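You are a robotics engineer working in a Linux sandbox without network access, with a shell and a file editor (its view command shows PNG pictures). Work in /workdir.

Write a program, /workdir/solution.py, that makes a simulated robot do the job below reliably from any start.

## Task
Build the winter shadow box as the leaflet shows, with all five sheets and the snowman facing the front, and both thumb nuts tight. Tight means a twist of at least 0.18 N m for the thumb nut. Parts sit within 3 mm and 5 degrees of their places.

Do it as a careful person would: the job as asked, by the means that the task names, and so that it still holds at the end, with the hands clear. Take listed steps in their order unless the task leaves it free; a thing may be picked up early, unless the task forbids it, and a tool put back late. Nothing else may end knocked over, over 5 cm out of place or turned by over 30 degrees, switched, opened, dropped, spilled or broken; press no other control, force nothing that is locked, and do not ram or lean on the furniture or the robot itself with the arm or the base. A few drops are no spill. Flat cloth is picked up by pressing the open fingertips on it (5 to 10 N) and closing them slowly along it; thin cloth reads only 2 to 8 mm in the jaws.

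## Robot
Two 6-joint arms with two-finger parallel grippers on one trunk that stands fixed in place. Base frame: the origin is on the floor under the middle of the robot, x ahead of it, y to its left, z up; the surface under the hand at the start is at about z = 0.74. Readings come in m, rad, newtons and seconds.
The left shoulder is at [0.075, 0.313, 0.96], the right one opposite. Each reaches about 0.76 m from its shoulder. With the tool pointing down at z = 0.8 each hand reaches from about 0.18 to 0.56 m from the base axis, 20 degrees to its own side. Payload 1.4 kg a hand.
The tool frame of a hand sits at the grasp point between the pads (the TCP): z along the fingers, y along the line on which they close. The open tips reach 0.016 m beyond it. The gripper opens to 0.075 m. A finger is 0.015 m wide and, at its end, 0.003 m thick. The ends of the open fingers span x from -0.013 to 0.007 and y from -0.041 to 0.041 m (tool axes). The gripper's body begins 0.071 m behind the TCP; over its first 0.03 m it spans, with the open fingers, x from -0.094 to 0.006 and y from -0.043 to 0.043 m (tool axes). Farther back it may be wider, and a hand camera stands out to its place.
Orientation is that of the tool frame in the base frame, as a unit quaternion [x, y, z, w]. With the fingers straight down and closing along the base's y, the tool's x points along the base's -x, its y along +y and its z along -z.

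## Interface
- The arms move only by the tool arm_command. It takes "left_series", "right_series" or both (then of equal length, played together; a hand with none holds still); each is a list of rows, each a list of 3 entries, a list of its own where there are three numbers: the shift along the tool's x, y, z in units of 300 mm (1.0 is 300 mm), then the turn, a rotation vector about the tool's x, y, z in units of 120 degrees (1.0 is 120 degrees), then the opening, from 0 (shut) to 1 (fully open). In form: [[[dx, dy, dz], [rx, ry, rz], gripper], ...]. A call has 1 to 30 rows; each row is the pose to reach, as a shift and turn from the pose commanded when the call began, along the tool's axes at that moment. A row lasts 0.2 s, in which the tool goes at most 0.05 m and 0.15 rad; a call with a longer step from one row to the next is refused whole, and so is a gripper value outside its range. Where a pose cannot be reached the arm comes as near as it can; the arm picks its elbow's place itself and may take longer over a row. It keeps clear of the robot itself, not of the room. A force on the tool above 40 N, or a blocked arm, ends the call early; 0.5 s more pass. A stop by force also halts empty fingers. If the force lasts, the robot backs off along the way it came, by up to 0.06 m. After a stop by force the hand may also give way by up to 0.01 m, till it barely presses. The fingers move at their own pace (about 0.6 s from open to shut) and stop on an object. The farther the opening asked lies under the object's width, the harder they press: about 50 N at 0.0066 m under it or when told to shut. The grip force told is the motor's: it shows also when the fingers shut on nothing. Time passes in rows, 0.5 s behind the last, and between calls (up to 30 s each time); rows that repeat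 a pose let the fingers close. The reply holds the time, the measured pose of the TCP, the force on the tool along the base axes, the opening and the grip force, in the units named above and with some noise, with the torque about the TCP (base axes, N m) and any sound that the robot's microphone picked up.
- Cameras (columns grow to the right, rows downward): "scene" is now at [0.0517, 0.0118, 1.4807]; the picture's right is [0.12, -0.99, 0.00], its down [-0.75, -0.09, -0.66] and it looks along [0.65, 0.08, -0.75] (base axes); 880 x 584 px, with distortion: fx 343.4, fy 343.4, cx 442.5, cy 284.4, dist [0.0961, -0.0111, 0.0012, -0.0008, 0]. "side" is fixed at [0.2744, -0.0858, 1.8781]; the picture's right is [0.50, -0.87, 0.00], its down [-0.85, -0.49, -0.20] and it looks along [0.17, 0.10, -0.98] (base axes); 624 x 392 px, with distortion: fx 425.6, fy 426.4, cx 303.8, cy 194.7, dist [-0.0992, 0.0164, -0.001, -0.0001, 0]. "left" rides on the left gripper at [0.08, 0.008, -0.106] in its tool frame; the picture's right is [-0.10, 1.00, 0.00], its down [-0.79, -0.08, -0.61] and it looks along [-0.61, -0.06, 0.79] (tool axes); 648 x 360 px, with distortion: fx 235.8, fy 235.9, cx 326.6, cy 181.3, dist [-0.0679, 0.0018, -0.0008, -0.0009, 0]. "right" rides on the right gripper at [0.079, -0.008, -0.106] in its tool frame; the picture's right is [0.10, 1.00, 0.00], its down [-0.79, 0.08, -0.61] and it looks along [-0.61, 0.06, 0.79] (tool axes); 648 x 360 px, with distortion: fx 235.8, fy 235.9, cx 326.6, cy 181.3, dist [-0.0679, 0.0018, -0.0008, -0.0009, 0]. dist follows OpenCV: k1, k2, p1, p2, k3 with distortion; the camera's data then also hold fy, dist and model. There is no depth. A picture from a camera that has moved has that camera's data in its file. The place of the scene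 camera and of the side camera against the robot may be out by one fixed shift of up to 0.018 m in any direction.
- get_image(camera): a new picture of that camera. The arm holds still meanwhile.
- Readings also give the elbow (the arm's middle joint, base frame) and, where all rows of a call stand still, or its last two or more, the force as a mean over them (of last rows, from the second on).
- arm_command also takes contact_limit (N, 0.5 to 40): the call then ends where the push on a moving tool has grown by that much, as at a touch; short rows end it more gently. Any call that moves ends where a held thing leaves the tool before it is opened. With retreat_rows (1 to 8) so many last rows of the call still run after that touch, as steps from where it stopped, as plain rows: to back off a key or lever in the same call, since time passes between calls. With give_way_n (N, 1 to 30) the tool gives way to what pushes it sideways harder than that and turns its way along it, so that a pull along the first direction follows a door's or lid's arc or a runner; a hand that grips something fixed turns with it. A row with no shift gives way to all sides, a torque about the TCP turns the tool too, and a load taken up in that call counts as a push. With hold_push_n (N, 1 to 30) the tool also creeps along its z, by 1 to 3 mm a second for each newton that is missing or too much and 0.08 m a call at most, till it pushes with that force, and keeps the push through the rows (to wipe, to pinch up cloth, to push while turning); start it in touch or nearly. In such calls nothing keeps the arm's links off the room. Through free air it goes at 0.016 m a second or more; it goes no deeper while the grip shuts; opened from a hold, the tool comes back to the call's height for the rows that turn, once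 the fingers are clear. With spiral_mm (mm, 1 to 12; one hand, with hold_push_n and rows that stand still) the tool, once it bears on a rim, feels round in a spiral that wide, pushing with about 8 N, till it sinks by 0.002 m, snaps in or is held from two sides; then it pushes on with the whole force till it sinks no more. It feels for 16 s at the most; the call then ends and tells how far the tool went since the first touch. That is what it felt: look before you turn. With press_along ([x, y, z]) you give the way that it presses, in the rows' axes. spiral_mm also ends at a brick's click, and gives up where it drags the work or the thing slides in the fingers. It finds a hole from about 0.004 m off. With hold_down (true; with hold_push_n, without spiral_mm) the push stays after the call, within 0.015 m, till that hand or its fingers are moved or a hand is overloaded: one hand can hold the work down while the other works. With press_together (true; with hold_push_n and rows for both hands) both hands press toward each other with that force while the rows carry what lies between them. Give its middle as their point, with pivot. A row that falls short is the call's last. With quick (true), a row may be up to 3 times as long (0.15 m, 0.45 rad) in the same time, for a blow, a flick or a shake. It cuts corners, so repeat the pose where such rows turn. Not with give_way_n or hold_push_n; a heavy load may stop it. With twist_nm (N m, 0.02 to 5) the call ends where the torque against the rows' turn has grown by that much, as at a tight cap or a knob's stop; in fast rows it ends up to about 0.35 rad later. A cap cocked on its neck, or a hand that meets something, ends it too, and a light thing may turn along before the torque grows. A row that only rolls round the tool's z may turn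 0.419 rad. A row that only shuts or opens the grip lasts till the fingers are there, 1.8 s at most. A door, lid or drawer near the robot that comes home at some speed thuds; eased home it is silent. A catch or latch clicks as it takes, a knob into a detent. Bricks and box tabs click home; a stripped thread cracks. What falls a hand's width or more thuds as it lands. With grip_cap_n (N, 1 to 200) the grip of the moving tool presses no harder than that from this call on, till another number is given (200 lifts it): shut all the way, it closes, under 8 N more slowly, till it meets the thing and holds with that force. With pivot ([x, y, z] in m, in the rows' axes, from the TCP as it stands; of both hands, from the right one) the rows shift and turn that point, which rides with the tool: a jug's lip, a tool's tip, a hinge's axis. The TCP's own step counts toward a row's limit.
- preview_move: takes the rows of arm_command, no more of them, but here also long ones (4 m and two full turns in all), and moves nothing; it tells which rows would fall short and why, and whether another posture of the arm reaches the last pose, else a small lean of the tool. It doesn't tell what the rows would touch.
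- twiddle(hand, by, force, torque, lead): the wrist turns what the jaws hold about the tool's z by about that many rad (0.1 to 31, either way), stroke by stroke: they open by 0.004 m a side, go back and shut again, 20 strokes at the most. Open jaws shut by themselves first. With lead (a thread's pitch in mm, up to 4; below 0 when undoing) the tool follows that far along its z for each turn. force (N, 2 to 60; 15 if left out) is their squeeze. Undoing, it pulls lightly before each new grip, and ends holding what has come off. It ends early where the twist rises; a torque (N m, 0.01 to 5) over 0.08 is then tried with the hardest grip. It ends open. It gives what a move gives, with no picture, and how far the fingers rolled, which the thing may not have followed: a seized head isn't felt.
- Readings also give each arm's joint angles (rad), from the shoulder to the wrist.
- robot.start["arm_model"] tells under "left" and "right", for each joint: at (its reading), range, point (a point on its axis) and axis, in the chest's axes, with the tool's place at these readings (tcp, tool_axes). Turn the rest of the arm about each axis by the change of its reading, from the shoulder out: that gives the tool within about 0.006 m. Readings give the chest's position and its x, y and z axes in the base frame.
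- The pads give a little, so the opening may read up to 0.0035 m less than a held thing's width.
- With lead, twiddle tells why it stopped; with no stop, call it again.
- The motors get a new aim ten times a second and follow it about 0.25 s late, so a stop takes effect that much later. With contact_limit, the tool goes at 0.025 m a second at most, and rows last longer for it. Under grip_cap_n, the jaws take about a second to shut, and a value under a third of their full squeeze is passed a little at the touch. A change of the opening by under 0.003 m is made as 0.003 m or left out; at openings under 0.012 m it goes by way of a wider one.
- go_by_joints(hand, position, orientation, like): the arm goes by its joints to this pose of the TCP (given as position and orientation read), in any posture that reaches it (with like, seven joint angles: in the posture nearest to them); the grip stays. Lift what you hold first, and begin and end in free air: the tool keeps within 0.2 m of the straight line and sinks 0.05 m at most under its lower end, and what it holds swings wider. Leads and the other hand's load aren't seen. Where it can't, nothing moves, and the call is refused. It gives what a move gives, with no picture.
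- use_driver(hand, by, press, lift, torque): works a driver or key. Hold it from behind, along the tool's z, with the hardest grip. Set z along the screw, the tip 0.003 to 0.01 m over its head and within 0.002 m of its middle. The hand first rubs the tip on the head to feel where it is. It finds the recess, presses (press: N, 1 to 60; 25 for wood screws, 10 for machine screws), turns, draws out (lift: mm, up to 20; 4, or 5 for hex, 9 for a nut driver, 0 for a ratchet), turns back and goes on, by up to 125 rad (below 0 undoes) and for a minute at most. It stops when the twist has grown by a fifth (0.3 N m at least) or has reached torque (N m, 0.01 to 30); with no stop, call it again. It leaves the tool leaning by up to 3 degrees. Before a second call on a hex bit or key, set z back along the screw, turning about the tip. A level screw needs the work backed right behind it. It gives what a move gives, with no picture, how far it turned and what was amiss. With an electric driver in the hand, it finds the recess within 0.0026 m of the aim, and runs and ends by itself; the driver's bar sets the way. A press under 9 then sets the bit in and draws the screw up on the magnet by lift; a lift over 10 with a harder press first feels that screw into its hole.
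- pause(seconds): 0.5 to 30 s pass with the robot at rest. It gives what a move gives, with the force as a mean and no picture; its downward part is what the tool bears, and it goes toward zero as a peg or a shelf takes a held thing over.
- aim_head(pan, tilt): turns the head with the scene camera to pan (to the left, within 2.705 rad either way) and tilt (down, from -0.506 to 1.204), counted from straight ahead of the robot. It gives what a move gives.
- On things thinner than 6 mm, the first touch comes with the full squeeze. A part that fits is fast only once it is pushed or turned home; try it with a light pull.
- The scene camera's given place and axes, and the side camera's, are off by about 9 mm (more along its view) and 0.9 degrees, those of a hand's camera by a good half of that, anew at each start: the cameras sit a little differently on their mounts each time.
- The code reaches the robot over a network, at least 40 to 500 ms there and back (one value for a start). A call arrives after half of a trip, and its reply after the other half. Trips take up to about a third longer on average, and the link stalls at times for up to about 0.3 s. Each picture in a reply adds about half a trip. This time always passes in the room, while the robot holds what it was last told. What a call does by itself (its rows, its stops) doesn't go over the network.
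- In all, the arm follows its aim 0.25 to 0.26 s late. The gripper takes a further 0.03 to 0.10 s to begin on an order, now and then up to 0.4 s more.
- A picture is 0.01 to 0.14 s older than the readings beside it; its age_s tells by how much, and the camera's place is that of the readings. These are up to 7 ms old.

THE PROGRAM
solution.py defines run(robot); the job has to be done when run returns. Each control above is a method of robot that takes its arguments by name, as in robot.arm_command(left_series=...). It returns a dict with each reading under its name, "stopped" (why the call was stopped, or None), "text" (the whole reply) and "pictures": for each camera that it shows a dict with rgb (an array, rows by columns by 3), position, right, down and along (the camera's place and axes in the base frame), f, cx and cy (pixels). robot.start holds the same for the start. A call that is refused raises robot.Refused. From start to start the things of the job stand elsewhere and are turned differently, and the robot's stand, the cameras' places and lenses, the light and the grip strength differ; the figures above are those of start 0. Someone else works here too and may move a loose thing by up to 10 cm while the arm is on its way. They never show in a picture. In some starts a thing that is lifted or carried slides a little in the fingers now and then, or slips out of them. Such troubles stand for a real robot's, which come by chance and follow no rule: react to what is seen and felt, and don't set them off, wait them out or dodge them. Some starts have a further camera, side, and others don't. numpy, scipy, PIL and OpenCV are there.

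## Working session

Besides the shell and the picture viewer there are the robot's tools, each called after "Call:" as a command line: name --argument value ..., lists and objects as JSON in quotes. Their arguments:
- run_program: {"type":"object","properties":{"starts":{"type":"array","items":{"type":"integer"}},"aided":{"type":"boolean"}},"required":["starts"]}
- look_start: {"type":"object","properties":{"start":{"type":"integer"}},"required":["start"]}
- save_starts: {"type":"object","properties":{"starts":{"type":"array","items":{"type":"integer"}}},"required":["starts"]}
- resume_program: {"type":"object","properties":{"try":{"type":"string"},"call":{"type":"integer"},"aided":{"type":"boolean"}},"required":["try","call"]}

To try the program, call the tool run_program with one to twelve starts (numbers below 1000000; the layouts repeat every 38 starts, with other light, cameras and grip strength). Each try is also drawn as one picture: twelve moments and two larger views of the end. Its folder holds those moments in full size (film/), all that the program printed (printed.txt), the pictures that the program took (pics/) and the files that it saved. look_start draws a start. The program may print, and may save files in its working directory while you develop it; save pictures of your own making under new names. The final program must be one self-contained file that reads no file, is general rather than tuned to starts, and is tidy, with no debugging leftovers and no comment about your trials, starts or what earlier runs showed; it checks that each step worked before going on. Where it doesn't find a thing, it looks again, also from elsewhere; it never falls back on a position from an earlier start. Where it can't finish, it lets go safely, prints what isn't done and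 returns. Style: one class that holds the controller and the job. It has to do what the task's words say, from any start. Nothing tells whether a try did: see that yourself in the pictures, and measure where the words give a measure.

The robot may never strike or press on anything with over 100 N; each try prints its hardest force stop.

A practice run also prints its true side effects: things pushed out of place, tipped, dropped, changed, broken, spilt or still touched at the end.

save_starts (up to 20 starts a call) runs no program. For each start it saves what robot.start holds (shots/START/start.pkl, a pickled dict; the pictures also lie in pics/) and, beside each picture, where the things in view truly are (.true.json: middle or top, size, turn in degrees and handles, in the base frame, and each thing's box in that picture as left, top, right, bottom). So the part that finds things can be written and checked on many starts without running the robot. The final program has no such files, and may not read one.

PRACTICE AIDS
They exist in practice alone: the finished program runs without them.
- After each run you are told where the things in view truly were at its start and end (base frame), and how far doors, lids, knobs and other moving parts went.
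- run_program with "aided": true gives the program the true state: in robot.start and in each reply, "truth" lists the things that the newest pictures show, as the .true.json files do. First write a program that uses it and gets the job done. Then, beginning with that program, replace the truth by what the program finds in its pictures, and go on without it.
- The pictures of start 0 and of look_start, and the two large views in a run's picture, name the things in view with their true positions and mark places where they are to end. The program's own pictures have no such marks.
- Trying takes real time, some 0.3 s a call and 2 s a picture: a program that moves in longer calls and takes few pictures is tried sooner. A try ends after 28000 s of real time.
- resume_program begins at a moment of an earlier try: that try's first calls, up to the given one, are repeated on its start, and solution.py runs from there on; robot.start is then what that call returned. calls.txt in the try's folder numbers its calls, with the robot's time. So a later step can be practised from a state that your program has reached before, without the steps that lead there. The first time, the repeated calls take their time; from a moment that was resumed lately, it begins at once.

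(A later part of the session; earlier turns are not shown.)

```bash
cd /workdir; export OMP_NUM_THREADS=1 OPENBLAS_NUM_THREADS=1; (python3 t23.py "range(0,38,2)" > /tmp/pa.txt 2>&1 &  python3 t23.py "range(1,38,2)" > /tmp/pb.txt 2>&1; wait); cat /tmp/pa.txt /tmp/pb.txt | grep -v DBG | sort -n | sed 's/nig:[^ ]* vil:[^ ]* fir:[^ ]* sno:[^ ]* fro:\([^ ]*\)/S:\1/' | cut -c1-170
```

```text
0: sno:r0.2a | sno:r0.5 fir:r0.3 S:l0.6 roo:r0.2 fir:r1.3a fir:l0.6(211,0) sec:r0.7(36,211) 33s
1: sno:r1.1a | sno:r0.4 fir:r0.3 S:l0.6 roo:r0.2 fir:r1.1a fir:r0.9(211,0) sec:l0.7(36,211) 31s
2: | sno:l0.6 fir:r0.3 S:l0.6 roo:r0.2 fir:r1.0a fir:r0.9(211,12) sec:r0.7(0,211) 27s
3: sno:r0.8a fir:r0.3a | sno:r0.5 fir:r0.4 S:l0.5 roo:r0.2 fir:r1.5(211,60) sec:r0.7(0,211) 19s
4: sno:r0.2a fir:r0.3a | sno:r0.5 fir:r0.4 S:l0.6 roo:r0.2 fir:r1.1a fir:r0.9(211,0) sec:l0.7(36,211) 29s
5: fir:r0.3a | sno:r0.9 fir:r0.4 S:l0.6 roo:r0.2 fir:r1.0a fir:r0.9(211,12) sec:r0.7(0,211) 29s
6: | sno:r0.2a sno:r0.5 fir:l0.4 S:l0.6 roo:r0.2 fir:r1.0a fir:r0.9(211,12) sec:r0.7(0,211) 33s
7: | sno:r1.5a sno:r0.5 fir:r1.4a fir:l0.4 S:l0.9 roo:l0.3 fir:l0.7(211,0) sec:l0.7(211,15) 17s
8: fir:r0.3a | sno:r0.7 fir:r0.4 S:l0.6 roo:r0.3 fir:l1.2(211,0) sec:l0.7(36,211) 19s
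9: fir:r0.1L fir:r1.2a | sno:r0.7a sno:r0.5 fir:r0.4 S:l0.5 roo:r0.1 fir:r1.5(211,60) sec:r0.7(0,211) 16s
10: fir:r2.5a | sno:l0.7 fir:r0.3 S:l0.6 roo:r0.5 fir:l0.7(211,0) sec:l0.7(108,68) 14s
11: | sno:r0.5 fir:r0.4 S:l0.6 roo:r0.2 fir:r1.0a fir:r0.9(211,12) sec:r0.7(0,211) 28s
12: sno:r0.7a fir:r1.8a | sno:r0.5 fir:r0.4 S:l0.6 roo:r0.2 fir:r1.0a fir:r0.9(211,12) sec:r0.7(0,211) 27s
13: fir:r0.3a | sno:r0.4a sno:r0.5 fir:r0.4 S:l0.5 roo:r0.1 fir:r1.5(211,60) sec:r0.7(0,211) 18s
14: sno:r0.1a | sno:r0.5 fir:l0.4 S:l0.5 roo:r0.1 fir:r0.7(211,60) sec:r0.7(0,211) 11s
15: sno:r2.1a fir:r0.4a | sno:r0.5 fir:r0.4 S:l0.5 roo:r0.1 fir:r1.5(211,60) sec:r0.7(0,211) 16s
16: sno:r2.1a | sno:r0.5 fir:r0.4 S:l0.6 roo:r0.2 fir:r1.9a fir:r0.9(211,12) sec:r0.7(0,211) 27s
17: sno:r1.4L sno:r1.7a | sno:r0.5 fir:l0.4 S:l0.5 roo:r0.1 fir:r1.5(211,60) sec:r0.7(0,211) 13s
18: sno:r1.8a | sno:r1.2 fir:r0.4 S:l0.6 roo:r0.2 fir:r1.1a fir:r0.9(211,0) sec:r0.7(36,211) 32s
19: sno:r1.0a | sno:r0.5 fir:r0.4 S:l0.6 roo:r0.2 fir:r1.1a fir:r0.9(211,0) sec:l0.7(36,211) 29s
20: sno:r1.5L sno:r2.0a fir:r0.2a | sno:l0.3a sno:r0.4 fir:r0.4 S:l0.6 roo:r0.2 fir:r1.0(211,12) sec:r0.7(0,211) 19s
21: sno:r1.0a fir:r0.0a | sno:r0.6 fir:r0.4 S:l0.5 roo:r0.1 fir:r1.5(211,60) sec:r0.7(0,211) 14s
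22: fir:r1.3a | sno:l2.0 fir:r0.4 S:l0.6 roo:r0.2 fir:r1.0a fir:r0.9(211,12) sec:r0.7(0,211) 26s
23: fir:r1.7a | sno:r0.5 fir:r0.4 S:l0.5 roo:r0.1 fir:r0.7(211,60) sec:r0.7(0,211) 11s
24: sno:r1.0a fir:r1.7a | sno:r0.5 fir:r0.4 S:l0.6 roo:r0.2 fir:r1.0(211,12) sec:r0.7(0,211) 13s
25: sno:r1.6L sno:r1.8a fir:r0.2L fir:r1.6a | sno:r0.4 fir:r0.4 S:l0.6 roo:r0.2 fir:r1.8a fir:r0.9(211,0) sec:l0.7(36,211) 32s
26: sno:r0.1a fir:r0.7a | sno:r0.5 fir:l0.4 S:l0.9 roo:l0.3 fir:l0.7(211,0) sec:l0.7(211,15) 25s
27: sno:r0.8a fir:r0.8a | sno:r0.5 fir:r0.4 S:l0.6 roo:r0.5 fir:l0.9(211,0) sec:r0.7(108,68) 18s
28: | sno:r1.2 fir:r0.4 S:l0.6 roo:r0.2 fir:r1.1a fir:r0.9(211,0) sec:l0.7(36,211) 31s
29: sno:r1.8a | sno:r0.6 fir:r0.4 S:l0.6 roo:r0.2 fir:l1.0(211,12) sec:r0.7(0,211) 16s
30: sno:r1.5L sno:r1.6a | sno:r0.2a sno:r0.5 fir:r0.3 S:l0.6 roo:r0.5 fir:r1.8a fir:l0.6(211,0) sec:r0.7(108,68) 43s
31: sno:r0.3a fir:r1.7a | sno:r0.5 fir:r0.4 S:l0.6 roo:r0.2 fir:r1.0a fir:r0.9(211,12) sec:r0.7(0,211) 28s
32: fir:r0.2L fir:r1.4a | sno:r0.5 fir:l0.4 S:l0.9 roo:l0.3 fir:l0.7(211,0) sec:l0.7(211,15) 15s
33: sno:r1.3a | sno:r0.5 fir:r0.3 S:l0.6 roo:r0.5 fir:l0.9(211,0) sec:l0.7(108,68) 19s
34: sno:r1.8a | sno:r0.6 fir:r0.4L fir:r1.4a fir:r0.4 S:l0.6 roo:r0.2 fir:r1.0a fir:r0.9(211,12) sec:r0.7(0,211) 47s
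35: sno:r0.1a | sno:r0.5 fir:r0.4 S:l0.6 roo:r0.1 fir:r1.1a fir:r0.9(211,12) sec:r0.7(0,211) 30s
36: fir:r0.1a | sno:r0.8 fir:r0.4 S:l0.5 roo:r0.1 fir:r1.5(211,60) sec:r0.7(0,211) 14s
37: sno:r2.6a | sno:l1.3 fir:r0.4 S:l0.6 roo:r0.2 fir:r1.9a fir:r0.9(211,12) sec:r0.7(0,211) 30s
```

```bash
cd /workdir; python3 - <<'E'
s=open('dev.py').read()
a=s.index('def run(robot):')
s=s[:a]+'''def run(robot):
    import sys
    out = sys.stdout; sys.stdout = open('log.txt', 'w', buffering=1)
    b = Dev.__new__(Dev)
    if STATE: vars(b).update(pickle.loads(zlib.decompress(base64.b64decode(STATE)))); b.robot = Counted(robot, CALL)
    else: b.__init__(Counted(robot))
    try: body(b)
    except Exception: print(traceback.format_exc())
    finally:
        b.mark('end'); pickle.dump((Dev.views, Dev.log), open('rec.pkl', 'wb')); sys.stdout.close(); sys.stdout = out
        lines = open('log.txt').read().splitlines()
        print('\\n'.join(l[:110] for l in lines if any(k in l for k in ('Starting over', 'failed:', 'Not done', 'is built', '=== end', 'thing left', 'passed its limit', 'was blocked')))[-900:])
'''
open('dev.py','w').write(s)
E
python3 mk.py b1.py
```

```text
(no output)
```

Call:
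run_program --starts '[7,68,75,39,41,53,58,60,64,65,70,56]' --aided true

```text
start 7: the program ran to its end; ended at 2123 s after 1015 calls; force stops 0; side effects: none; picture: runs/038_start7/film.png
truly, at the start (base frame, m): night sky sheet middle [0.482, 0.373, 0.799], turned -90.0 degrees; village sheet middle [0.617, 0.373, 0.799], turned -90.0 degrees; fir wood sheet middle [0.437, 0.373, 0.799], turned -90.0 degrees; snowdrift sheet middle [0.572, 0.373, 0.799], turned -90.0 degrees; front arch sheet middle [0.527, 0.373, 0.799], turned -90.0 degrees; shadow box roof middle [0.585, -0.09, 0.764], turned -90.0 degrees; wooden snowman figure middle [0.511, -0.276, 0.752], turned -4.0 degrees; wooden fir figure middle [0.448, -0.278, 0.752], turned -51.0 degrees; thumb nut middle [0.463, -0.017, 0.755], turned 16.0 degrees; thumb nut middle [0.42, -0.093, 0.755], turned -96.0 degrees
truly, at the end (base frame, m): night sky sheet middle [0.583, 0.149, 0.811], turned -88.0 degrees; village sheet middle [0.562, 0.148, 0.811], turned -88.0 degrees; fir wood sheet middle [0.542, 0.148, 0.811], turned -88.0 degrees; snowdrift sheet middle [0.522, 0.148, 0.811], turned -88.0 degrees; front arch sheet middle [0.502, 0.146, 0.811], turned -88.0 degrees; shadow box roof middle [0.542, 0.148, 0.877], turned -88.0 degrees; wooden snowman figure middle [0.467, 0.185, 0.79], turned -87.0 degrees; wooden fir figure middle [0.47, 0.101, 0.791], turned 46.0 degrees; thumb nut middle [0.545, 0.07, 0.877], turned 15.0 degrees; thumb nut middle [0.54, 0.226, 0.877], turned -82.0 degrees
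Starting over with the snowman: the snowman cannot be gripped
Starting over with the snowman: the snowman cannot be gripped
Starting over with the snowman: the snowman cannot be gripped
Starting over with the snowman: the snowman cannot be gripped
The shadow box is built and both nuts are tight.
=== end call 1015 clock 2123.4 cpu 207

start 68: the program ran to its end; ended at 1557 s after 768 calls; force stops 0; side effects: none; picture: runs/038_start68/film.png
truly, at the start (base frame, m): night sky sheet middle [0.482, 0.323, 0.799], turned -90.0 degrees; village sheet middle [0.617, 0.323, 0.799], turned -90.0 degrees; fir wood sheet middle [0.437, 0.323, 0.799], turned -90.0 degrees; snowdrift sheet middle [0.572, 0.323, 0.799], turned -90.0 degrees; front arch sheet middle [0.527, 0.323, 0.799], turned -90.0 degrees; shadow box roof middle [0.585, -0.14, 0.764], turned -90.0 degrees; wooden snowman figure middle [0.334, -0.172, 0.752], turned -83.0 degrees; wooden fir figure middle [0.479, -0.1, 0.779], turned 173.0 degrees; thumb nut middle [0.472, -0.028, 0.755], turned -4.0 degrees; thumb nut middle [0.455, -0.154, 0.755], turned 58.0 degrees
truly, at the end (base frame, m): night sky sheet middle [0.598, 0.1, 0.811], turned -88.0 degrees; village sheet middle [0.578, 0.099, 0.811], turned -88.0 degrees; fir wood sheet middle [0.557, 0.098, 0.811], turned -88.0 degrees; snowdrift sheet middle [0.537, 0.098, 0.811], turned -88.0 degrees; front arch sheet middle [0.517, 0.097, 0.811], turned -88.0 degrees; shadow box roof middle [0.559, 0.099, 0.877], turned -88.0 degrees; wooden snowman figure middle [0.482, 0.136, 0.79], turned -85.0 degrees; wooden fir figure middle [0.485, 0.051, 0.791], turned -95.0 degrees; thumb nut middle [0.555, 0.177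, 0.877], turned 90.0 degrees; thumb nut middle [0.561, 0.02, 0.877], turned 47.0 degrees
The shadow box is built and both nuts are tight.
=== end call 768 clock 1556.8 cpu 92

start 75: the program ran to its end; ended at 239 s after 108 calls; force stops 0; side effects: none; picture: runs/038_start75/film.png
truly, at the start (base frame, m): night sky sheet middle [0.532, 0.223, 0.799], turned -90.0 degrees; village sheet middle [0.667, 0.223, 0.799], turned -90.0 degrees; fir wood sheet middle [0.487, 0.223, 0.799], turned -90.0 degrees; snowdrift sheet middle [0.622, 0.223, 0.799], turned -90.0 degrees; front arch sheet middle [0.577, 0.223, 0.799], turned -90.0 degrees; shadow box roof middle [0.635, -0.24, 0.764], turned -90.0 degrees; wooden snowman figure middle [0.39, -0.06, 0.752], turned -86.0 degrees; wooden fir figure middle [0.5, -0.287, 0.779], turned -162.0 degrees; thumb nut middle [0.533, -0.133, 0.755], turned -105.0 degrees; thumb nut middle [0.497, -0.24, 0.755], turned 108.0 degrees; shadow box frame middle [0.563, -0.012, 0.815], turned -90.0 degrees
truly, at the end (base frame, m): night sky sheet middle [0.532, 0.223, 0.799], turned -90.0 degrees; village sheet middle [0.667, 0.223, 0.799], turned -90.0 degrees; fir wood sheet middle [0.487, 0.223, 0.799], turned -90.0 degrees; snowdrift sheet middle [0.622, 0.223, 0.799], turned -90.0 degrees; front arch sheet middle [0.577, 0.223, 0.799], turned -90.0 degrees; shadow box roof middle [0.635, -0.24, 0.764], turned -90.0 degrees; wooden snowman figure middle [0.39, -0.06, 0.752], turned -86.0 degrees; wooden fir figure middle [0.5, -0.287, 0.779], turned -162.0 degrees; thumb nut middle [0.533, -0.133, 0.755], turned -105.0 degrees; thumb nut middle [0.497, -0.24, 0.755], turned 108.0 degrees
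build failed: the snowman cannot be gripped
Not done: snowman, fir, night sky, village, fir wood, snowdrift, front arch, roof, first nut, second nut
=== end call 108 clock 238.8 cpu 46

start 39: the program ran to its end; ended at 1665 s after 820 calls; force stops 0; side effects: none; picture: runs/038_start39/film.png
truly, at the start (base frame, m): night sky sheet middle [0.532, 0.273, 0.799], turned -90.0 degrees; village sheet middle [0.667, 0.273, 0.799], turned -90.0 degrees; fir wood sheet middle [0.487, 0.273, 0.799], turned -90.0 degrees; snowdrift sheet middle [0.622, 0.273, 0.799], turned -90.0 degrees; front arch sheet middle [0.577, 0.273, 0.799], turned -90.0 degrees; shadow box roof middle [0.612, -0.258, 0.764], turned -79.0 degrees; wooden snowman figure middle [0.432, -0.219, 0.769], turned -166.0 degrees; wooden fir figure middle [0.491, -0.248, 0.779], turned 21.0 degrees; thumb nut middle [0.522, -0.102, 0.755], turned 90.0 degrees; thumb nut middle [0.487, -0.162, 0.755], turned 90.0 degrees
truly, at the end (base frame, m): night sky sheet middle [0.621, 0.035, 0.811], turned -90.0 degrees; village sheet middle [0.601, 0.034, 0.811], turned -90.0 degrees; fir wood sheet middle [0.581, 0.034, 0.811], turned -90.0 degrees; snowdrift sheet middle [0.561, 0.035, 0.811], turned -90.0 degrees; front arch sheet middle [0.638, 0.277, 0.765], turned -91.0 degrees; shadow box roof middle [0.581, 0.035, 0.877], turned -90.0 degrees; wooden snowman figure middle [0.507, 0.076, 0.79], turned -90.0 degrees; wooden fir figure middle [0.506, -0.01, 0.791], turned 125.0 degrees; thumb nut middle [0.582, 0.114, 0.877], turned 152.0 degrees; thumb nut middle [0.581, -0.043, 0.877], turned 75.0 degrees
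DBG stop stopped in row 6 (left hand): the held thing left the tool; the commanded pose is now the measured on
Starting over with the front arch: the front arch sheet stands neither in the rails nor in its slot
Starting over with the front arch: the front arch sheet stands neither in the rails nor in its slot
The shadow box is built and both nuts are tight.
=== end call 820 clock 1665.3 cpu 95

start 41: the program ran to its end; ended at 784 s after 345 calls; force stops 0; side effects: none; picture: runs/038_start41/film.png
truly, at the start (base frame, m): night sky sheet middle [0.482, 0.173, 0.799], turned -90.0 degrees; village sheet middle [0.617, 0.173, 0.799], turned -90.0 degrees; fir wood sheet middle [0.437, 0.173, 0.799], turned -90.0 degrees; snowdrift sheet middle [0.572, 0.173, 0.799], turned -90.0 degrees; front arch sheet middle [0.527, 0.173, 0.799], turned -90.0 degrees; shadow box roof middle [0.611, -0.306, 0.764], turned -70.0 degrees; wooden snowman figure middle [0.383, -0.14, 0.769], turned -10.0 degrees; wooden fir figure middle [0.401, -0.191, 0.779], turned 107.0 degrees; thumb nut middle [0.472, -0.202, 0.755], turned 90.0 degrees; thumb nut middle [0.437, -0.262, 0.755], turned 90.0 degrees; shadow box frame middle [0.513, -0.062, 0.815], turned -90.0 degrees; shadow box board middle [0.527, -0.062, 0.751], turned -90.0 degrees
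truly, at the end (base frame, m): night sky sheet middle [0.441, -0.063, 0.811], turned -90.0 degrees; village sheet middle [0.421, -0.063, 0.811], turned -90.0 degrees; fir wood sheet middle [0.401, -0.062, 0.811], turned -90.0 degrees; snowdrift sheet middle [0.381, -0.063, 0.811], turned -90.0 degrees; front arch sheet middle [0.346, 0.159, 0.765], turned 172.0 degrees; shadow box roof middle [0.484, -0.305, 0.764], turned -70.0 degrees; wooden snowman figure middle [0.327, -0.023, 0.79], turned -89.0 degrees; wooden fir figure middle [0.327, -0.108, 0.791], turned -159.0 degrees; thumb nut middle [0.342, -0.202, 0.755], turned 90.0 degrees; thumb nut middle [0.309, -0.262, 0.755], turned 91.0 degrees; shadow box frame middle [0.381, -0.063, 0.815], turned -90.0 degrees
ch: the front arch sheet sticks in its slot
Starting over with the front arch: no hand can carry the front arch from where it is
Starting over with the front arch: no hand can carry the front arch from where it is
Starting over with the front arch: no hand can carry the front arch from where it is
Starting over with the front arch: no hand can carry the front arch from where it is
Starting over with the front arch: no hand can carry the front arch from where it is
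build failed: the front arch cannot be put in its place
DBG stop stopped in row 4 (left hand): the arm was blocked; the commanded pose is now the measured one []
DBG stop stopped in row 2 (left hand): the arm was blocked (forearm on something outside); the commanded pose 
push board back failed: the left hand finds no free way to [0.2 0.1 0.8]
Not done: front arch, roof, first nut, second nut
=== end call 345 clock 784.0 cpu 63

start 53: the program ran to its end; ended at 1818 s after 850 calls; force stops 0; side effects: none; picture: runs/038_start53/film.png
truly, at the start (base frame, m): night sky sheet middle [0.532, 0.173, 0.799], turned -90.0 degrees; village sheet middle [0.667, 0.173, 0.799], turned -90.0 degrees; fir wood sheet middle [0.487, 0.173, 0.799], turned -90.0 degrees; snowdrift sheet middle [0.622, 0.173, 0.799], turned -90.0 degrees; front arch sheet middle [0.577, 0.173, 0.799], turned -90.0 degrees; shadow box roof middle [0.656, -0.375, 0.764], turned 69.0 degrees; wooden snowman figure middle [0.392, -0.251, 0.752], turned 88.0 degrees; wooden fir figure middle [0.457, -0.187, 0.779], turned 171.0 degrees; thumb nut middle [0.522, -0.202, 0.755], turned 90.0 degrees; thumb nut middle [0.507, -0.269, 0.755], turned -159.0 degrees
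truly, at the end (base frame, m): night sky sheet middle [0.62, -0.063, 0.811], turned -90.0 degrees; village sheet middle [0.6, -0.063, 0.811], turned -90.0 degrees; fir wood sheet middle [0.58, -0.063, 0.811], turned -90.0 degrees; snowdrift sheet middle [0.56, -0.062, 0.811], turned -90.0 degrees; front arch sheet middle [0.54, -0.063, 0.811], turned -90.0 degrees; shadow box roof middle [0.581, -0.062, 0.877], turned 90.0 degrees; wooden snowman figure middle [0.505, -0.023, 0.79], turned -92.0 degrees; wooden fir figure middle [0.506, -0.108, 0.791], turned -113.0 degrees; thumb nut middle [0.58, 0.016, 0.877], turned -104.0 degrees; thumb nut middle [0.58, -0.141, 0.877], turned -173.0 degrees
Starting over with the fir: the fir does not go into its place
The shadow box is built and both nuts are tight.
=== end call 850 clock 1817.6 cpu 80

start 58: the program ran to its end; ended at 1795 s after 775 calls; force stops 0; side effects: none; picture: runs/038_start58/film.png
truly, at the start (base frame, m): night sky sheet middle [0.482, 0.223, 0.799], turned -90.0 degrees; village sheet middle [0.617, 0.223, 0.799], turned -90.0 degrees; fir wood sheet middle [0.437, 0.223, 0.799], turned -90.0 degrees; snowdrift sheet middle [0.572, 0.223, 0.799], turned -90.0 degrees; front arch sheet middle [0.527, 0.223, 0.799], turned -90.0 degrees; shadow box roof middle [0.585, -0.24, 0.764], turned -90.0 degrees; wooden snowman figure middle [0.342, -0.282, 0.752], turned 83.0 degrees; wooden fir figure middle [0.436, -0.387, 0.77], turned 21.0 degrees; thumb nut middle [0.487, -0.197, 0.755], turned -64.0 degrees; thumb nut middle [0.452, -0.256, 0.755], turned 13.0 degrees
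truly, at the end (base frame, m): night sky sheet middle [0.571, -0.019, 0.811], turned -91.0 degrees; village sheet middle [0.551, -0.019, 0.811], turned -91.0 degrees; fir wood sheet middle [0.531, -0.018, 0.811], turned -91.0 degrees; snowdrift sheet middle [0.511, -0.017, 0.811], turned -91.0 degrees; front arch sheet middle [0.476, 0.151, 0.764], turned -85.0 degrees; shadow box roof middle [0.532, -0.017, 0.877], turned -91.0 degrees; wooden snowman figure middle [0.457, 0.024, 0.79], turned -90.0 degrees; wooden fir figure middle [0.456, -0.062, 0.791], turned -168.0 degrees; thumb nut middle [0.53, -0.096, 0.877], turned -105.0 degrees; thumb nut middle [0.532, 0.061, 0.877], turned 14.0 degrees
DBG stop stopped in row 12 (left hand): the arm was blocked; the commanded pose is now the measured one []
Starting over with the front arch: the front arch sheet sticks in its slot
Starting over with the front arch: the front arch sheet stands neither in the rails nor in its slot
The shadow box is built and both nuts are tight.
=== end call 775 clock 1795.1 cpu 87

start 60: the program ran to its end; ended at 1555 s after 664 calls; force stops 0; side effects: none; picture: runs/038_start60/film.png
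truly, at the start (base frame, m): night sky sheet middle [0.532, 0.223, 0.799], turned -90.0 degrees; village sheet middle [0.667, 0.223, 0.799], turned -90.0 degrees; fir wood sheet middle [0.487, 0.223, 0.799], turned -90.0 degrees; snowdrift sheet middle [0.622, 0.223, 0.799], turned -90.0 degrees; front arch sheet middle [0.577, 0.223, 0.799], turned -90.0 degrees; shadow box roof middle [0.64, -0.32, 0.764], turned -59.0 degrees; wooden snowman figure middle [0.477, -0.162, 0.778], turned -151.0 degrees; wooden fir figure middle [0.392, -0.367, 0.752], turned 36.0 degrees; thumb nut middle [0.522, -0.152, 0.755], turned 90.0 degrees; thumb nut middle [0.487, -0.212, 0.755], turned 90.0 degrees
truly, at the end (base frame, m): night sky sheet middle [0.626, -0.013, 0.811], turned -90.0 degrees; village sheet middle [0.607, -0.013, 0.811], turned -90.0 degrees; fir wood sheet middle [0.587, -0.012, 0.811], turned -90.0 degrees; snowdrift sheet middle [0.567, -0.012, 0.811], turned -90.0 degrees; front arch sheet middle [0.546, -0.012, 0.811], turned -90.0 degrees; shadow box roof middle [0.587, -0.013, 0.877], turned -90.0 degrees; wooden snowman figure middle [0.512, 0.028, 0.79], turned -89.0 degrees; wooden fir figure middle [0.512, -0.057, 0.791], turned -164.0 degrees; thumb nut middle [0.586, -0.09, 0.877], turned 130.0 degrees; thumb nut middle [0.587, 0.067, 0.877], turned 81.0 degrees
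The shadow box is built and both nuts are tight.
=== end call 664 clock 1554.3 cpu 73

start 64: the program ran to its end; ended at 1525 s after 633 calls; force stops 0; side effects: none; picture: runs/038_start64/film.png
truly, at the start (base frame, m): night sky sheet middle [0.482, 0.373, 0.799], turned -90.0 degrees; village sheet middle [0.617, 0.373, 0.799], turned -90.0 degrees; fir wood sheet middle [0.437, 0.373, 0.799], turned -90.0 degrees; snowdrift sheet middle [0.572, 0.373, 0.799], turned -90.0 degrees; front arch sheet middle [0.527, 0.373, 0.799], turned -90.0 degrees; shadow box roof middle [0.585, -0.09, 0.764], turned -90.0 degrees; wooden snowman figure middle [0.461, -0.22, 0.778], turned -41.0 degrees; wooden fir figure middle [0.382, 0.037, 0.77], turned 159.0 degrees; thumb nut middle [0.461, -0.034, 0.755], turned -51.0 degrees; thumb nut middle [0.418, -0.105, 0.755], turned -71.0 degrees
truly, at the end (base frame, m): night sky sheet middle [0.589, 0.146, 0.811], turned -89.0 degrees; village sheet middle [0.569, 0.145, 0.811], turned -89.0 degrees; fir wood sheet middle [0.548, 0.145, 0.811], turned -89.0 degrees; snowdrift sheet middle [0.528, 0.145, 0.811], turned -89.0 degrees; front arch sheet middle [0.508, 0.145, 0.811], turned -89.0 degrees; shadow box roof middle [0.548, 0.145, 0.877], turned -89.0 degrees; wooden snowman figure middle [0.474, 0.184, 0.79], turned -87.0 degrees; wooden fir figure middle [0.475, 0.099, 0.791], turned -113.0 degrees; thumb nut middle [0.547, 0.224, 0.877], turned -49.0 degrees; thumb nut middle [0.55, 0.067, 0.877], turned -71.0 degrees
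The shadow box is built and both nuts are tight.
=== end call 633 clock 1524.6 cpu 78

start 65: the program ran to its end; ended at 1405 s after 665 calls; force stops 0; side effects: none; picture: runs/038_start65/film.png
truly, at the start (base frame, m): night sky sheet middle [0.482, 0.323, 0.799], turned -90.0 degrees; village sheet middle [0.617, 0.323, 0.799], turned -90.0 degrees; fir wood sheet middle [0.437, 0.323, 0.799], turned -90.0 degrees; snowdrift sheet middle [0.572, 0.323, 0.799], turned -90.0 degrees; front arch sheet middle [0.527, 0.323, 0.799], turned -90.0 degrees; shadow box roof middle [0.573, -0.221, 0.764], turned 102.0 degrees; wooden snowman figure middle [0.429, -0.031, 0.778], turned 69.0 degrees; wooden fir figure middle [0.418, -0.286, 0.77], turned 169.0 degrees; thumb nut middle [0.472, -0.052, 0.755], turned 90.0 degrees; thumb nut middle [0.45, -0.15, 0.755], turned 76.0 degrees
truly, at the end (base frame, m): night sky sheet middle [0.587, 0.091, 0.811], turned -89.0 degrees; village sheet middle [0.567, 0.091, 0.811], turned -89.0 degrees; fir wood sheet middle [0.547, 0.091, 0.811], turned -89.0 degrees; snowdrift sheet middle [0.527, 0.09, 0.811], turned -89.0 degrees; front arch sheet middle [0.507, 0.089, 0.811], turned -89.0 degrees; shadow box roof middle [0.547, 0.09, 0.877], turned 91.0 degrees; wooden snowman figure middle [0.472, 0.129, 0.79], turned -87.0 degrees; wooden fir figure middle [0.474, 0.044, 0.791], turned -162.0 degrees; thumb nut middle [0.547, 0.169, 0.877], turned 91.0 degrees; thumb nut middle [0.549, 0.012, 0.877], turned 60.0 degrees
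The shadow box is built and both nuts are tight.
=== end call 665 clock 1405.1 cpu 85

start 70: the program ran to its end; ended at 1455 s after 682 calls; force stops 0; side effects: none; picture: runs/038_start70/film.png
truly, at the start (base frame, m): night sky sheet middle [0.482, 0.373, 0.799], turned -90.0 degrees; village sheet middle [0.617, 0.373, 0.799], turned -90.0 degrees; fir wood sheet middle [0.437, 0.373, 0.799], turned -90.0 degrees; snowdrift sheet middle [0.572, 0.373, 0.799], turned -90.0 degrees; front arch sheet middle [0.527, 0.373, 0.799], turned -90.0 degrees; shadow box roof middle [0.585, -0.09, 0.764], turned -90.0 degrees; wooden snowman figure middle [0.485, -0.154, 0.778], turned -177.0 degrees; wooden fir figure middle [0.323, -0.101, 0.752], turned 93.0 degrees; thumb nut middle [0.485, -0.043, 0.755], turned -23.0 degrees; thumb nut middle [0.437, -0.062, 0.755], turned 90.0 degrees
truly, at the end (base frame, m): night sky sheet middle [0.572, 0.148, 0.811], turned -87.0 degrees; village sheet middle [0.552, 0.147, 0.811], turned -87.0 degrees; fir wood sheet middle [0.532, 0.147, 0.811], turned -87.0 degrees; snowdrift sheet middle [0.512, 0.145, 0.811], turned -87.0 degrees; front arch sheet middle [0.492, 0.144, 0.811], turned -87.0 degrees; shadow box roof middle [0.532, 0.146, 0.877], turned -87.0 degrees; wooden snowman figure middle [0.456, 0.182, 0.79], turned -85.0 degrees; wooden fir figure middle [0.46, 0.097, 0.791], turned 72.0 degrees; thumb nut middle [0.536, 0.068, 0.877], turned -38.0 degrees; thumb nut middle [0.528, 0.225, 0.877], turned 98.0 degrees
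DBG stop stopped in row 1 (left hand): the arm was blocked (hand on something outside); the commanded pose is 
The shadow box is built and both nuts are tight.
=== end call 682 clock 1454.5 cpu 81

start 56: the program ran to its end; ended at 1545 s after 667 calls; force stops 0; side effects: none; picture: runs/038_start56/film.png
truly, at the start (base frame, m): night sky sheet middle [0.532, 0.273, 0.799], turned -90.0 degrees; village sheet middle [0.667, 0.273, 0.799], turned -90.0 degrees; fir wood sheet middle [0.487, 0.273, 0.799], turned -90.0 degrees; snowdrift sheet middle [0.622, 0.273, 0.799], turned -90.0 degrees; front arch sheet middle [0.577, 0.273, 0.799], turned -90.0 degrees; shadow box roof middle [0.635, -0.19, 0.764], turned -90.0 degrees; wooden snowman figure middle [0.399, -0.294, 0.752], turned -81.0 degrees; wooden fir figure middle [0.47, -0.086, 0.779], turned 1.0 degrees; thumb nut middle [0.522, -0.102, 0.755], turned 90.0 degrees; thumb nut middle [0.503, -0.147, 0.755], turned -139.0 degrees
truly, at the end (base frame, m): night sky sheet middle [0.622, 0.032, 0.811], turned -90.0 degrees; village sheet middle [0.602, 0.032, 0.811], turned -90.0 degrees; fir wood sheet middle [0.582, 0.033, 0.811], turned -90.0 degrees; snowdrift sheet middle [0.562, 0.032, 0.811], turned -90.0 degrees; front arch sheet middle [0.542, 0.032, 0.811], turned -90.0 degrees; shadow box roof middle [0.582, 0.033, 0.877], turned -90.0 degrees; wooden snowman figure middle [0.508, 0.073, 0.79], turned -90.0 degrees; wooden fir figure middle [0.508, -0.012, 0.791], turned -26.0 degrees; thumb nut middle [0.583, 0.111, 0.877], turned 162.0 degrees; thumb nut middle [0.582, -0.046, 0.877], turned 178.0 degrees
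The shadow box is built and both nuts are tight.
=== end call 667 clock 1544.5 cpu 87
```

```bash
cd /workdir; for s in 39 41 58; do echo "## $s"; sed -n '/=== snowdrift/,$p' runs/038_start$s/log.txt | grep -v "^  \|Traceback\|run_path" | sed 's/DBG d2 [0-9]* //g' | head -17 | cut -c1-200; done
```

```text
## 39
=== snowdrift call 277 clock 539.9 cpu 56
DBG sits front arch [ 34. 235. -12.] TRUE [ 2. -0.  0.] yaw -180 vs 0.0 tilt 0 vs 0
DBG plan front arch 0.6 left 0.022 [-20.   0.  21.] yaw -90 pitch 25 yaw -90 pitch 25
[280 p68] DBG refit front arch 0.97 68 [ 0.1 -0.3  0.2] TRUE [ 1.7  0.3 -0.2] yaw -180 vs 0.0 tilt 0 vs 0
DBG approach [-1.8 -1.  -0.3]
[282 p69] DBG refit front arch 0.93 68 [ 0.6 -0.  -0.1] TRUE [1.  0.5 0.1] yaw -180 vs -0.1 tilt 0 vs 0
DBG approach [-0.9  0.3  0.1]
DBG at grasp [-0.2  0.8  0.2 -5.6 -1.4 -0.4]
DBG gripped 0.003 [ 0.2  1.4  1.1 -8.5 -1.2  1.1]
DBG stop stopped in row 6 (left hand): the held thing left the tool; the commanded pose is now the measured one []
[291 p70] DBG sight left 0.0 0.88 234 [ 1.5 -0.3 -0.5  2.  -2.5  0.2]
DBG refit front arch 0.81 47 [-0.2 -2.8 -0.6] TRUE [ 69.4   9.8 -33.3] yaw 178 vs 0.0 tilt 90 vs 5
[294 p71] DBG sight left 0.0 0.91 56 [-0.7 -1.7  0.8 -7.8 -3.7 -6.5]
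DBG refit front arch 0.8 70 [ 2.8  0.8 -1.8] TRUE [ 62.9   8.9 -32.2] yaw 178 vs 0.0 tilt 90 vs 0
[297 p72] DBG sight left 0.0 0.96 276 [ 0.2  0.4 -0.7  1.9 -0.1  0.4]
DBG refit front arch 0.7 56 [-3.7 -0.2  0.5] TRUE [ 28.2   7.2 -34.3] yaw 178 vs 0.0 tilt 90 vs 5
[300 p73] DBG sight left 0.0 0.96 70 [-0.7 -1.4 -0.2  0.3  0.6 -6.7]
## 41
=== snowdrift call 288 clock 657.5 cpu 58
DBG sits front arch [ 34. 235. -12.] TRUE [-5. -0.  0.] yaw -180 vs 0.0 tilt 5 vs 0
DBG plan front arch 0.53 left 0.022 [-20.   0.  21.] yaw -90 pitch 25 yaw -90 pitch 25
[291 p78] DBG refit front arch 0.97 66 [-0.5  0.1 -0. ] TRUE [-0.5 -0.1  0.2] yaw -180 vs 0.1 tilt 5 vs 5
DBG approach [ 0.8 -0.5  0.9]
[293 p79] DBG refit front arch 0.94 66 [-0.1 -0.6  0.4] TRUE [-0.3  0.4 -0.2] yaw -180 vs 0.1 tilt 5 vs 5
DBG approach [-0.9 -0.4  0.4]
DBG at grasp [ 0.5  1.   0.2  5.   1.2 -1.9]
DBG gripped 0.003 [ -0.2   4.9   0.8 -11.1   3.4   8.3]
[300 p80] DBG sight left 0.0 0.81 136 [-0.1 -2.  -1.  -6.8  2.6 -5.3]
[301 p81] DBG sight scene 0.07 0.88 374 [ 15.    1.2  17.3  -0.  -19.2  10. ]
DBG held front arch  0.65 106 [ -3.5   0.4   1.7   4.3 134.8   1.9] TRUE [ 4.  -7.  -0.8] yaw -180 vs 0.3 tilt 0 vs 8
DBG hover [ -0.5   0.1 106.4   0.2   0.6  -0.7]
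DBG lowered [-2.6  1.  90.5  0.5  6.9 -0.1]
DBG lowered [  -0.   -20.2   73.7 -120.8  -16.5  -12. ]
DBG lowered [  -0.1  -27.4   71.3 -143.5  -16.1  -25.5]
DBG lowered [  17.   -37.    89.6 -188.   -70.2  -23.7]
## 58
=== snowdrift call 293 clock 659.6 cpu 53
DBG sits front arch [ 34. 235. -12.] TRUE [-2.  0.  0.] yaw -180 vs 0.0 tilt 5 vs 0
DBG plan front arch 0.56 left 0.022 [-20.   0.  21.] yaw -91 pitch 25 yaw -90 pitch 25
[296 p76] DBG refit front arch 0.9 68 [ 0.5 -0.7 -0.7] TRUE [1.4 0.7 0.9] yaw -180 vs -0.1 tilt 5 vs 4
DBG approach [0.9 1.  1.4]
[298 p77] DBG refit front arch 0.84 68 [ 0.1 -1.2 -0.2] TRUE [1.4 1.  0.4] yaw -180 vs -0.2 tilt 5 vs 5
DBG approach [-0.5 -0.6  0.8]
DBG at grasp [ 0.9  0.5  0.5  0.4 -0.2 -2.3]
DBG gripped 0.0031 [  0.8   4.7   0.6 -14.9   2.1   5.1]
[304 p78] DBG sight left 0.0 0.78 145 [  0.2   2.7   0.5  21.7   7.1 -14.6]
[305 p79] DBG sight scene 0.07 0.89 441 [ -4.2  -6.9  19.1  -8.9   2.8 -14. ]
DBG held front arch  0.62 112 [ -1.3   0.1  -0.3  -2.3 134.3  -3.7] TRUE [ 5.3 -6.1  1.1] yaw -180 vs -0.1 tilt 0 vs 8
DBG hover [ -0.1  -0.2 106.5   1.8   0.2  -0.3]
DBG lowered [ -3.7  -0.1  89.  -13.1  19.8   0.4]
DBG lowered [  1.7  -6.5  68.2 -86.5 -17.7  13.2]
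DBG lowered [  2.4  -2.5  59.3 -73.5 -17.4  13.3]
DBG stop stopped in row 12 (left hand): the arm was blocked; the commanded pose is now the measured one []
```

```bash
cd /workdir; f() { grep -v "^  \|Traceback\|run_path" | sed 's/DBG d2 [0-9]* //g' | cut -c1-190; }; echo "## 75"; sed -n '/=== prepared/,$p' runs/038_start75/log.txt | f | head -16; echo "## 7"; sed -n '/=== pulled/,$p' runs/038_start7/log.txt | f | head -16; echo; grep -h "d2" runs/038_start7/log.txt | sed -n 7,16p | cut -c1-150
```

```text
## 75
=== prepared call 38 clock 92.8 cpu 16
[41 p17] DBG sight right 0.0 0.65 155 [ 0.1 -0.7  0.4  5.3 -6.6  7.8]
DBG sight right 0.03 0.73 206 [ 0.1 -0.8  0.4  3.3 -6.8  3.7]
DBG refit snowman 0.9 163 [ 1.7 -0.8 -0.9] TRUE [-1.6  0.   1. ] yaw -176 vs 0.0 tilt 95 vs 96
DBG face 0.02 197
DBG plan snowman 1.56 right 0.044 [ -96. -160.   12.] yaw 1 pitch 44 yaw 120 pitch -38
[44 p18] DBG refit snowman 0.46 130 [ 0.5 -1.3 -0.8] TRUE [-1.6  1.4  0.6] yaw -176 vs -0.1 tilt 95 vs 95
[45 p19] DBG sight scene 0.07 0.77 690 [-11.7   0.1  17.   -5.2  13.1   5.1]
DBG find snowman scene [(0.82, 0.49, 1.0, True), (0.81, 0.49, 1.0, True)]
[48 p20] DBG sight right 0.0 0.79 441 [-0.1 -0.3  0.  -1.9 -1.6 -3.9]
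DBG refit snowman 0.36 156 [ 2.7 -4.5 -0.5] TRUE [-96.4 -78.  -20.3] yaw -176 vs 26.3 tilt 95 vs 95
[49 p21] DBG sight scene 0.07 0.93 100 [ -9.9   2.6  13.7 -10.9   6.6   0.7]
DBG find snowman scene [(0.9, 0.89, 1.0, True), (0.57, 0.59, 0.61, True)]
[52 p22] DBG sight right 0.0 0.79 214 [-1.1  0.1  0.1  4.5 -0.5  1.3]
DBG refit snowman 0.87 173 [ 0.4  4.8 -1. ] TRUE [-0.8 -1.5  0.8] yaw -176 vs 0.2 tilt 95 vs 95
DBG face 0.02 60
## 7
=== pulled call 75 clock 152.2 cpu 23
[78 p22] DBG sight right 0.0 0.0 0 [0. 0. 0. 0. 0. 0.]
DBG refit snowman 0.79 173 [4.5 0.9 0.2] TRUE [-3.6  0.1 -0.1] yaw -94 vs 86.0 tilt 95 vs 96
DBG face 0.04 -54
DBG sits snowman [ 180.4 -423.8   -6.2] TRUE [-3.7  0.1  0. ] yaw -94 vs 86.0 tilt 95 vs 96
DBG plan snowman 1.36 right 0.044 [ -81.  -325.    11.9] yaw 89 pitch 44 yaw 60 pitch -38
[82 p23] DBG refit snowman 0.48 131 [-1.3 -2.9  0.6] TRUE [-1.8  3.  -0.4] yaw -94 vs 86.1 tilt 95 vs 96
[83 p24] DBG sight scene 0.07 0.88 672 [ 19.1  -1.1  14.4   1.5 -15.7  -2.9]
DBG find snowman scene [(0.54, 0.44, 0.55, True), (0.54, 0.3, 0.54, True)]
[86 p25] DBG sight scene 0.07 0.91 675 [ 19.1  -2.8  13.7  -1.9 -15.6  -2.1]
DBG find snowman scene [(0.8, 0.72, 1.01, True), (0.55, 0.35, 0.45, True)]
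[89 p26] DBG sight right 0.0 0.0 0 [0. 0. 0. 0. 0. 0.]
DBG refit snowman 0.76 173 [4.4 0.6 0.2] TRUE [-3.2  0.4 -0. ] yaw -94 vs 90.0 tilt 95 vs 96
DBG face 0.05 -61
DBG plan snowman 1.36 right 0.044 [ -51. -310.   12.] yaw 88 pitch 44 yaw 80 pitch -38
[93 p27] DBG refit snowman 0.46 137 [-7.1 41.  -3.6] TRUE [  3.  -70.  -28.7] yaw -94 vs -92.0 tilt 95 vs 0

DBG d2 4 [21 p8] DBG d2 2 [23 p9] DBG sight right 0.15 0.84 529 [  2.2  18.7  10.2  53.2 -30.2 -19.7]
DBG d2 1 [25 p10] DBG sight right 0.15 0.86 562 [-1.9  0.6 -1.9 -4.4  5.5  0.8]
DBG d2 1 [27 p11] DBG sight right 0.15 0.79 601 [-1.  -0.4 -0.5 -0.3 -0.3 -0.5]
DBG d2 1 [29 p12] DBG sight right 0.15 0.86 611 [ 1.3  1.4 -0.6  0.7  2.5  2.2]
DBG d2 4 [31 p13] DBG sight right 0.15 0.85 564 [-0.7  0.5 -1.4 -2.2  3.3  1.4]
DBG d2 5 [33 p14] DBG sight right 0.15 0.78 594 [-1.2 -1.3 -0.6 -1.1 -3.9  1.3]
DBG d2 2 
DBG d2 3 [40 p16] DBG sight right 0.0 0.85 369 [ 0.7  2.1 -0.6 -0.9  1.6 -1.7]
DBG d2 3 DBG haul 4 [[1.0, 0.1, 1.2], [0.9, -2.9, 1.2]] [[-3.5, 0.0, -2.0], [-3.4, -0.5, -2.0]]
DBG d2 0 [68 p18] DBG sight left 0.15 0.9 525 [-0.2  0.7 -0.4 -0.9 -2.4  0.2]
```

```bash
cd /workdir; cat > t65.py <<'E'
from lib import *
import sys
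ims=[]
for run,k,name in eval(sys.argv[1]):
    b,v=from_pic(run,k); np.set_printoptions(precision=1); part=PARTS[name]; T=b.where(name)
    fit=b.fit_resting([v],part,T,b.solids(name)); print(run,k,fit.match,fit.count,b.dbg_error(name,fit.pose)); T=fit.pose
    pts,px,nm=visible(v,moved(T,part.outline(apply(inv(T),v.pose[:3,3]))),b.solids(name)+moved_solids(T,part.own)); off,st=probe(v,px,nm,2)
    good=(abs(off)<.8)&(st>.1); s=5; c=((px.max(0)+px.min(0))/2).astype(int); x0,y0=max(0,c[0]-55),max(0,c[1]-55)
    raw=cv2.resize(v.rgb,None,fx=s,fy=s,interpolation=cv2.INTER_CUBIC)
    im=draw(v,pts[good],s,(0,255,0),raw.copy()); im=draw(v,pts[~good],s,(255,0,0),im)
    ims.append(np.vstack([np.pad(i,((0,600),(0,600),(0,0)))[y0*s:(y0+110)*s,x0*s:(x0+110)*s] for i in (im,)]))
save('a',np.hstack(ims))
E
python3 t65.py "[('038_start75',18,'snowman'),('038_start7',23,'snowman'),('038_start7',22,'snowman')]"
```

```text
038_start75 18 0.46153846153846156 130 TRUE [-1.6  1.4  0.6] yaw -176 vs -0.1 tilt 95 vs 95
038_start7 23 0.48091603053435117 131 TRUE [-1.8  3.  -0.4] yaw -94 vs 86.1 tilt 95 vs 96
038_start7 22 0.5375722543352601 173 TRUE [-2.8  0.2  0.5] yaw -94 vs 86.0 tilt 95 vs 96
```

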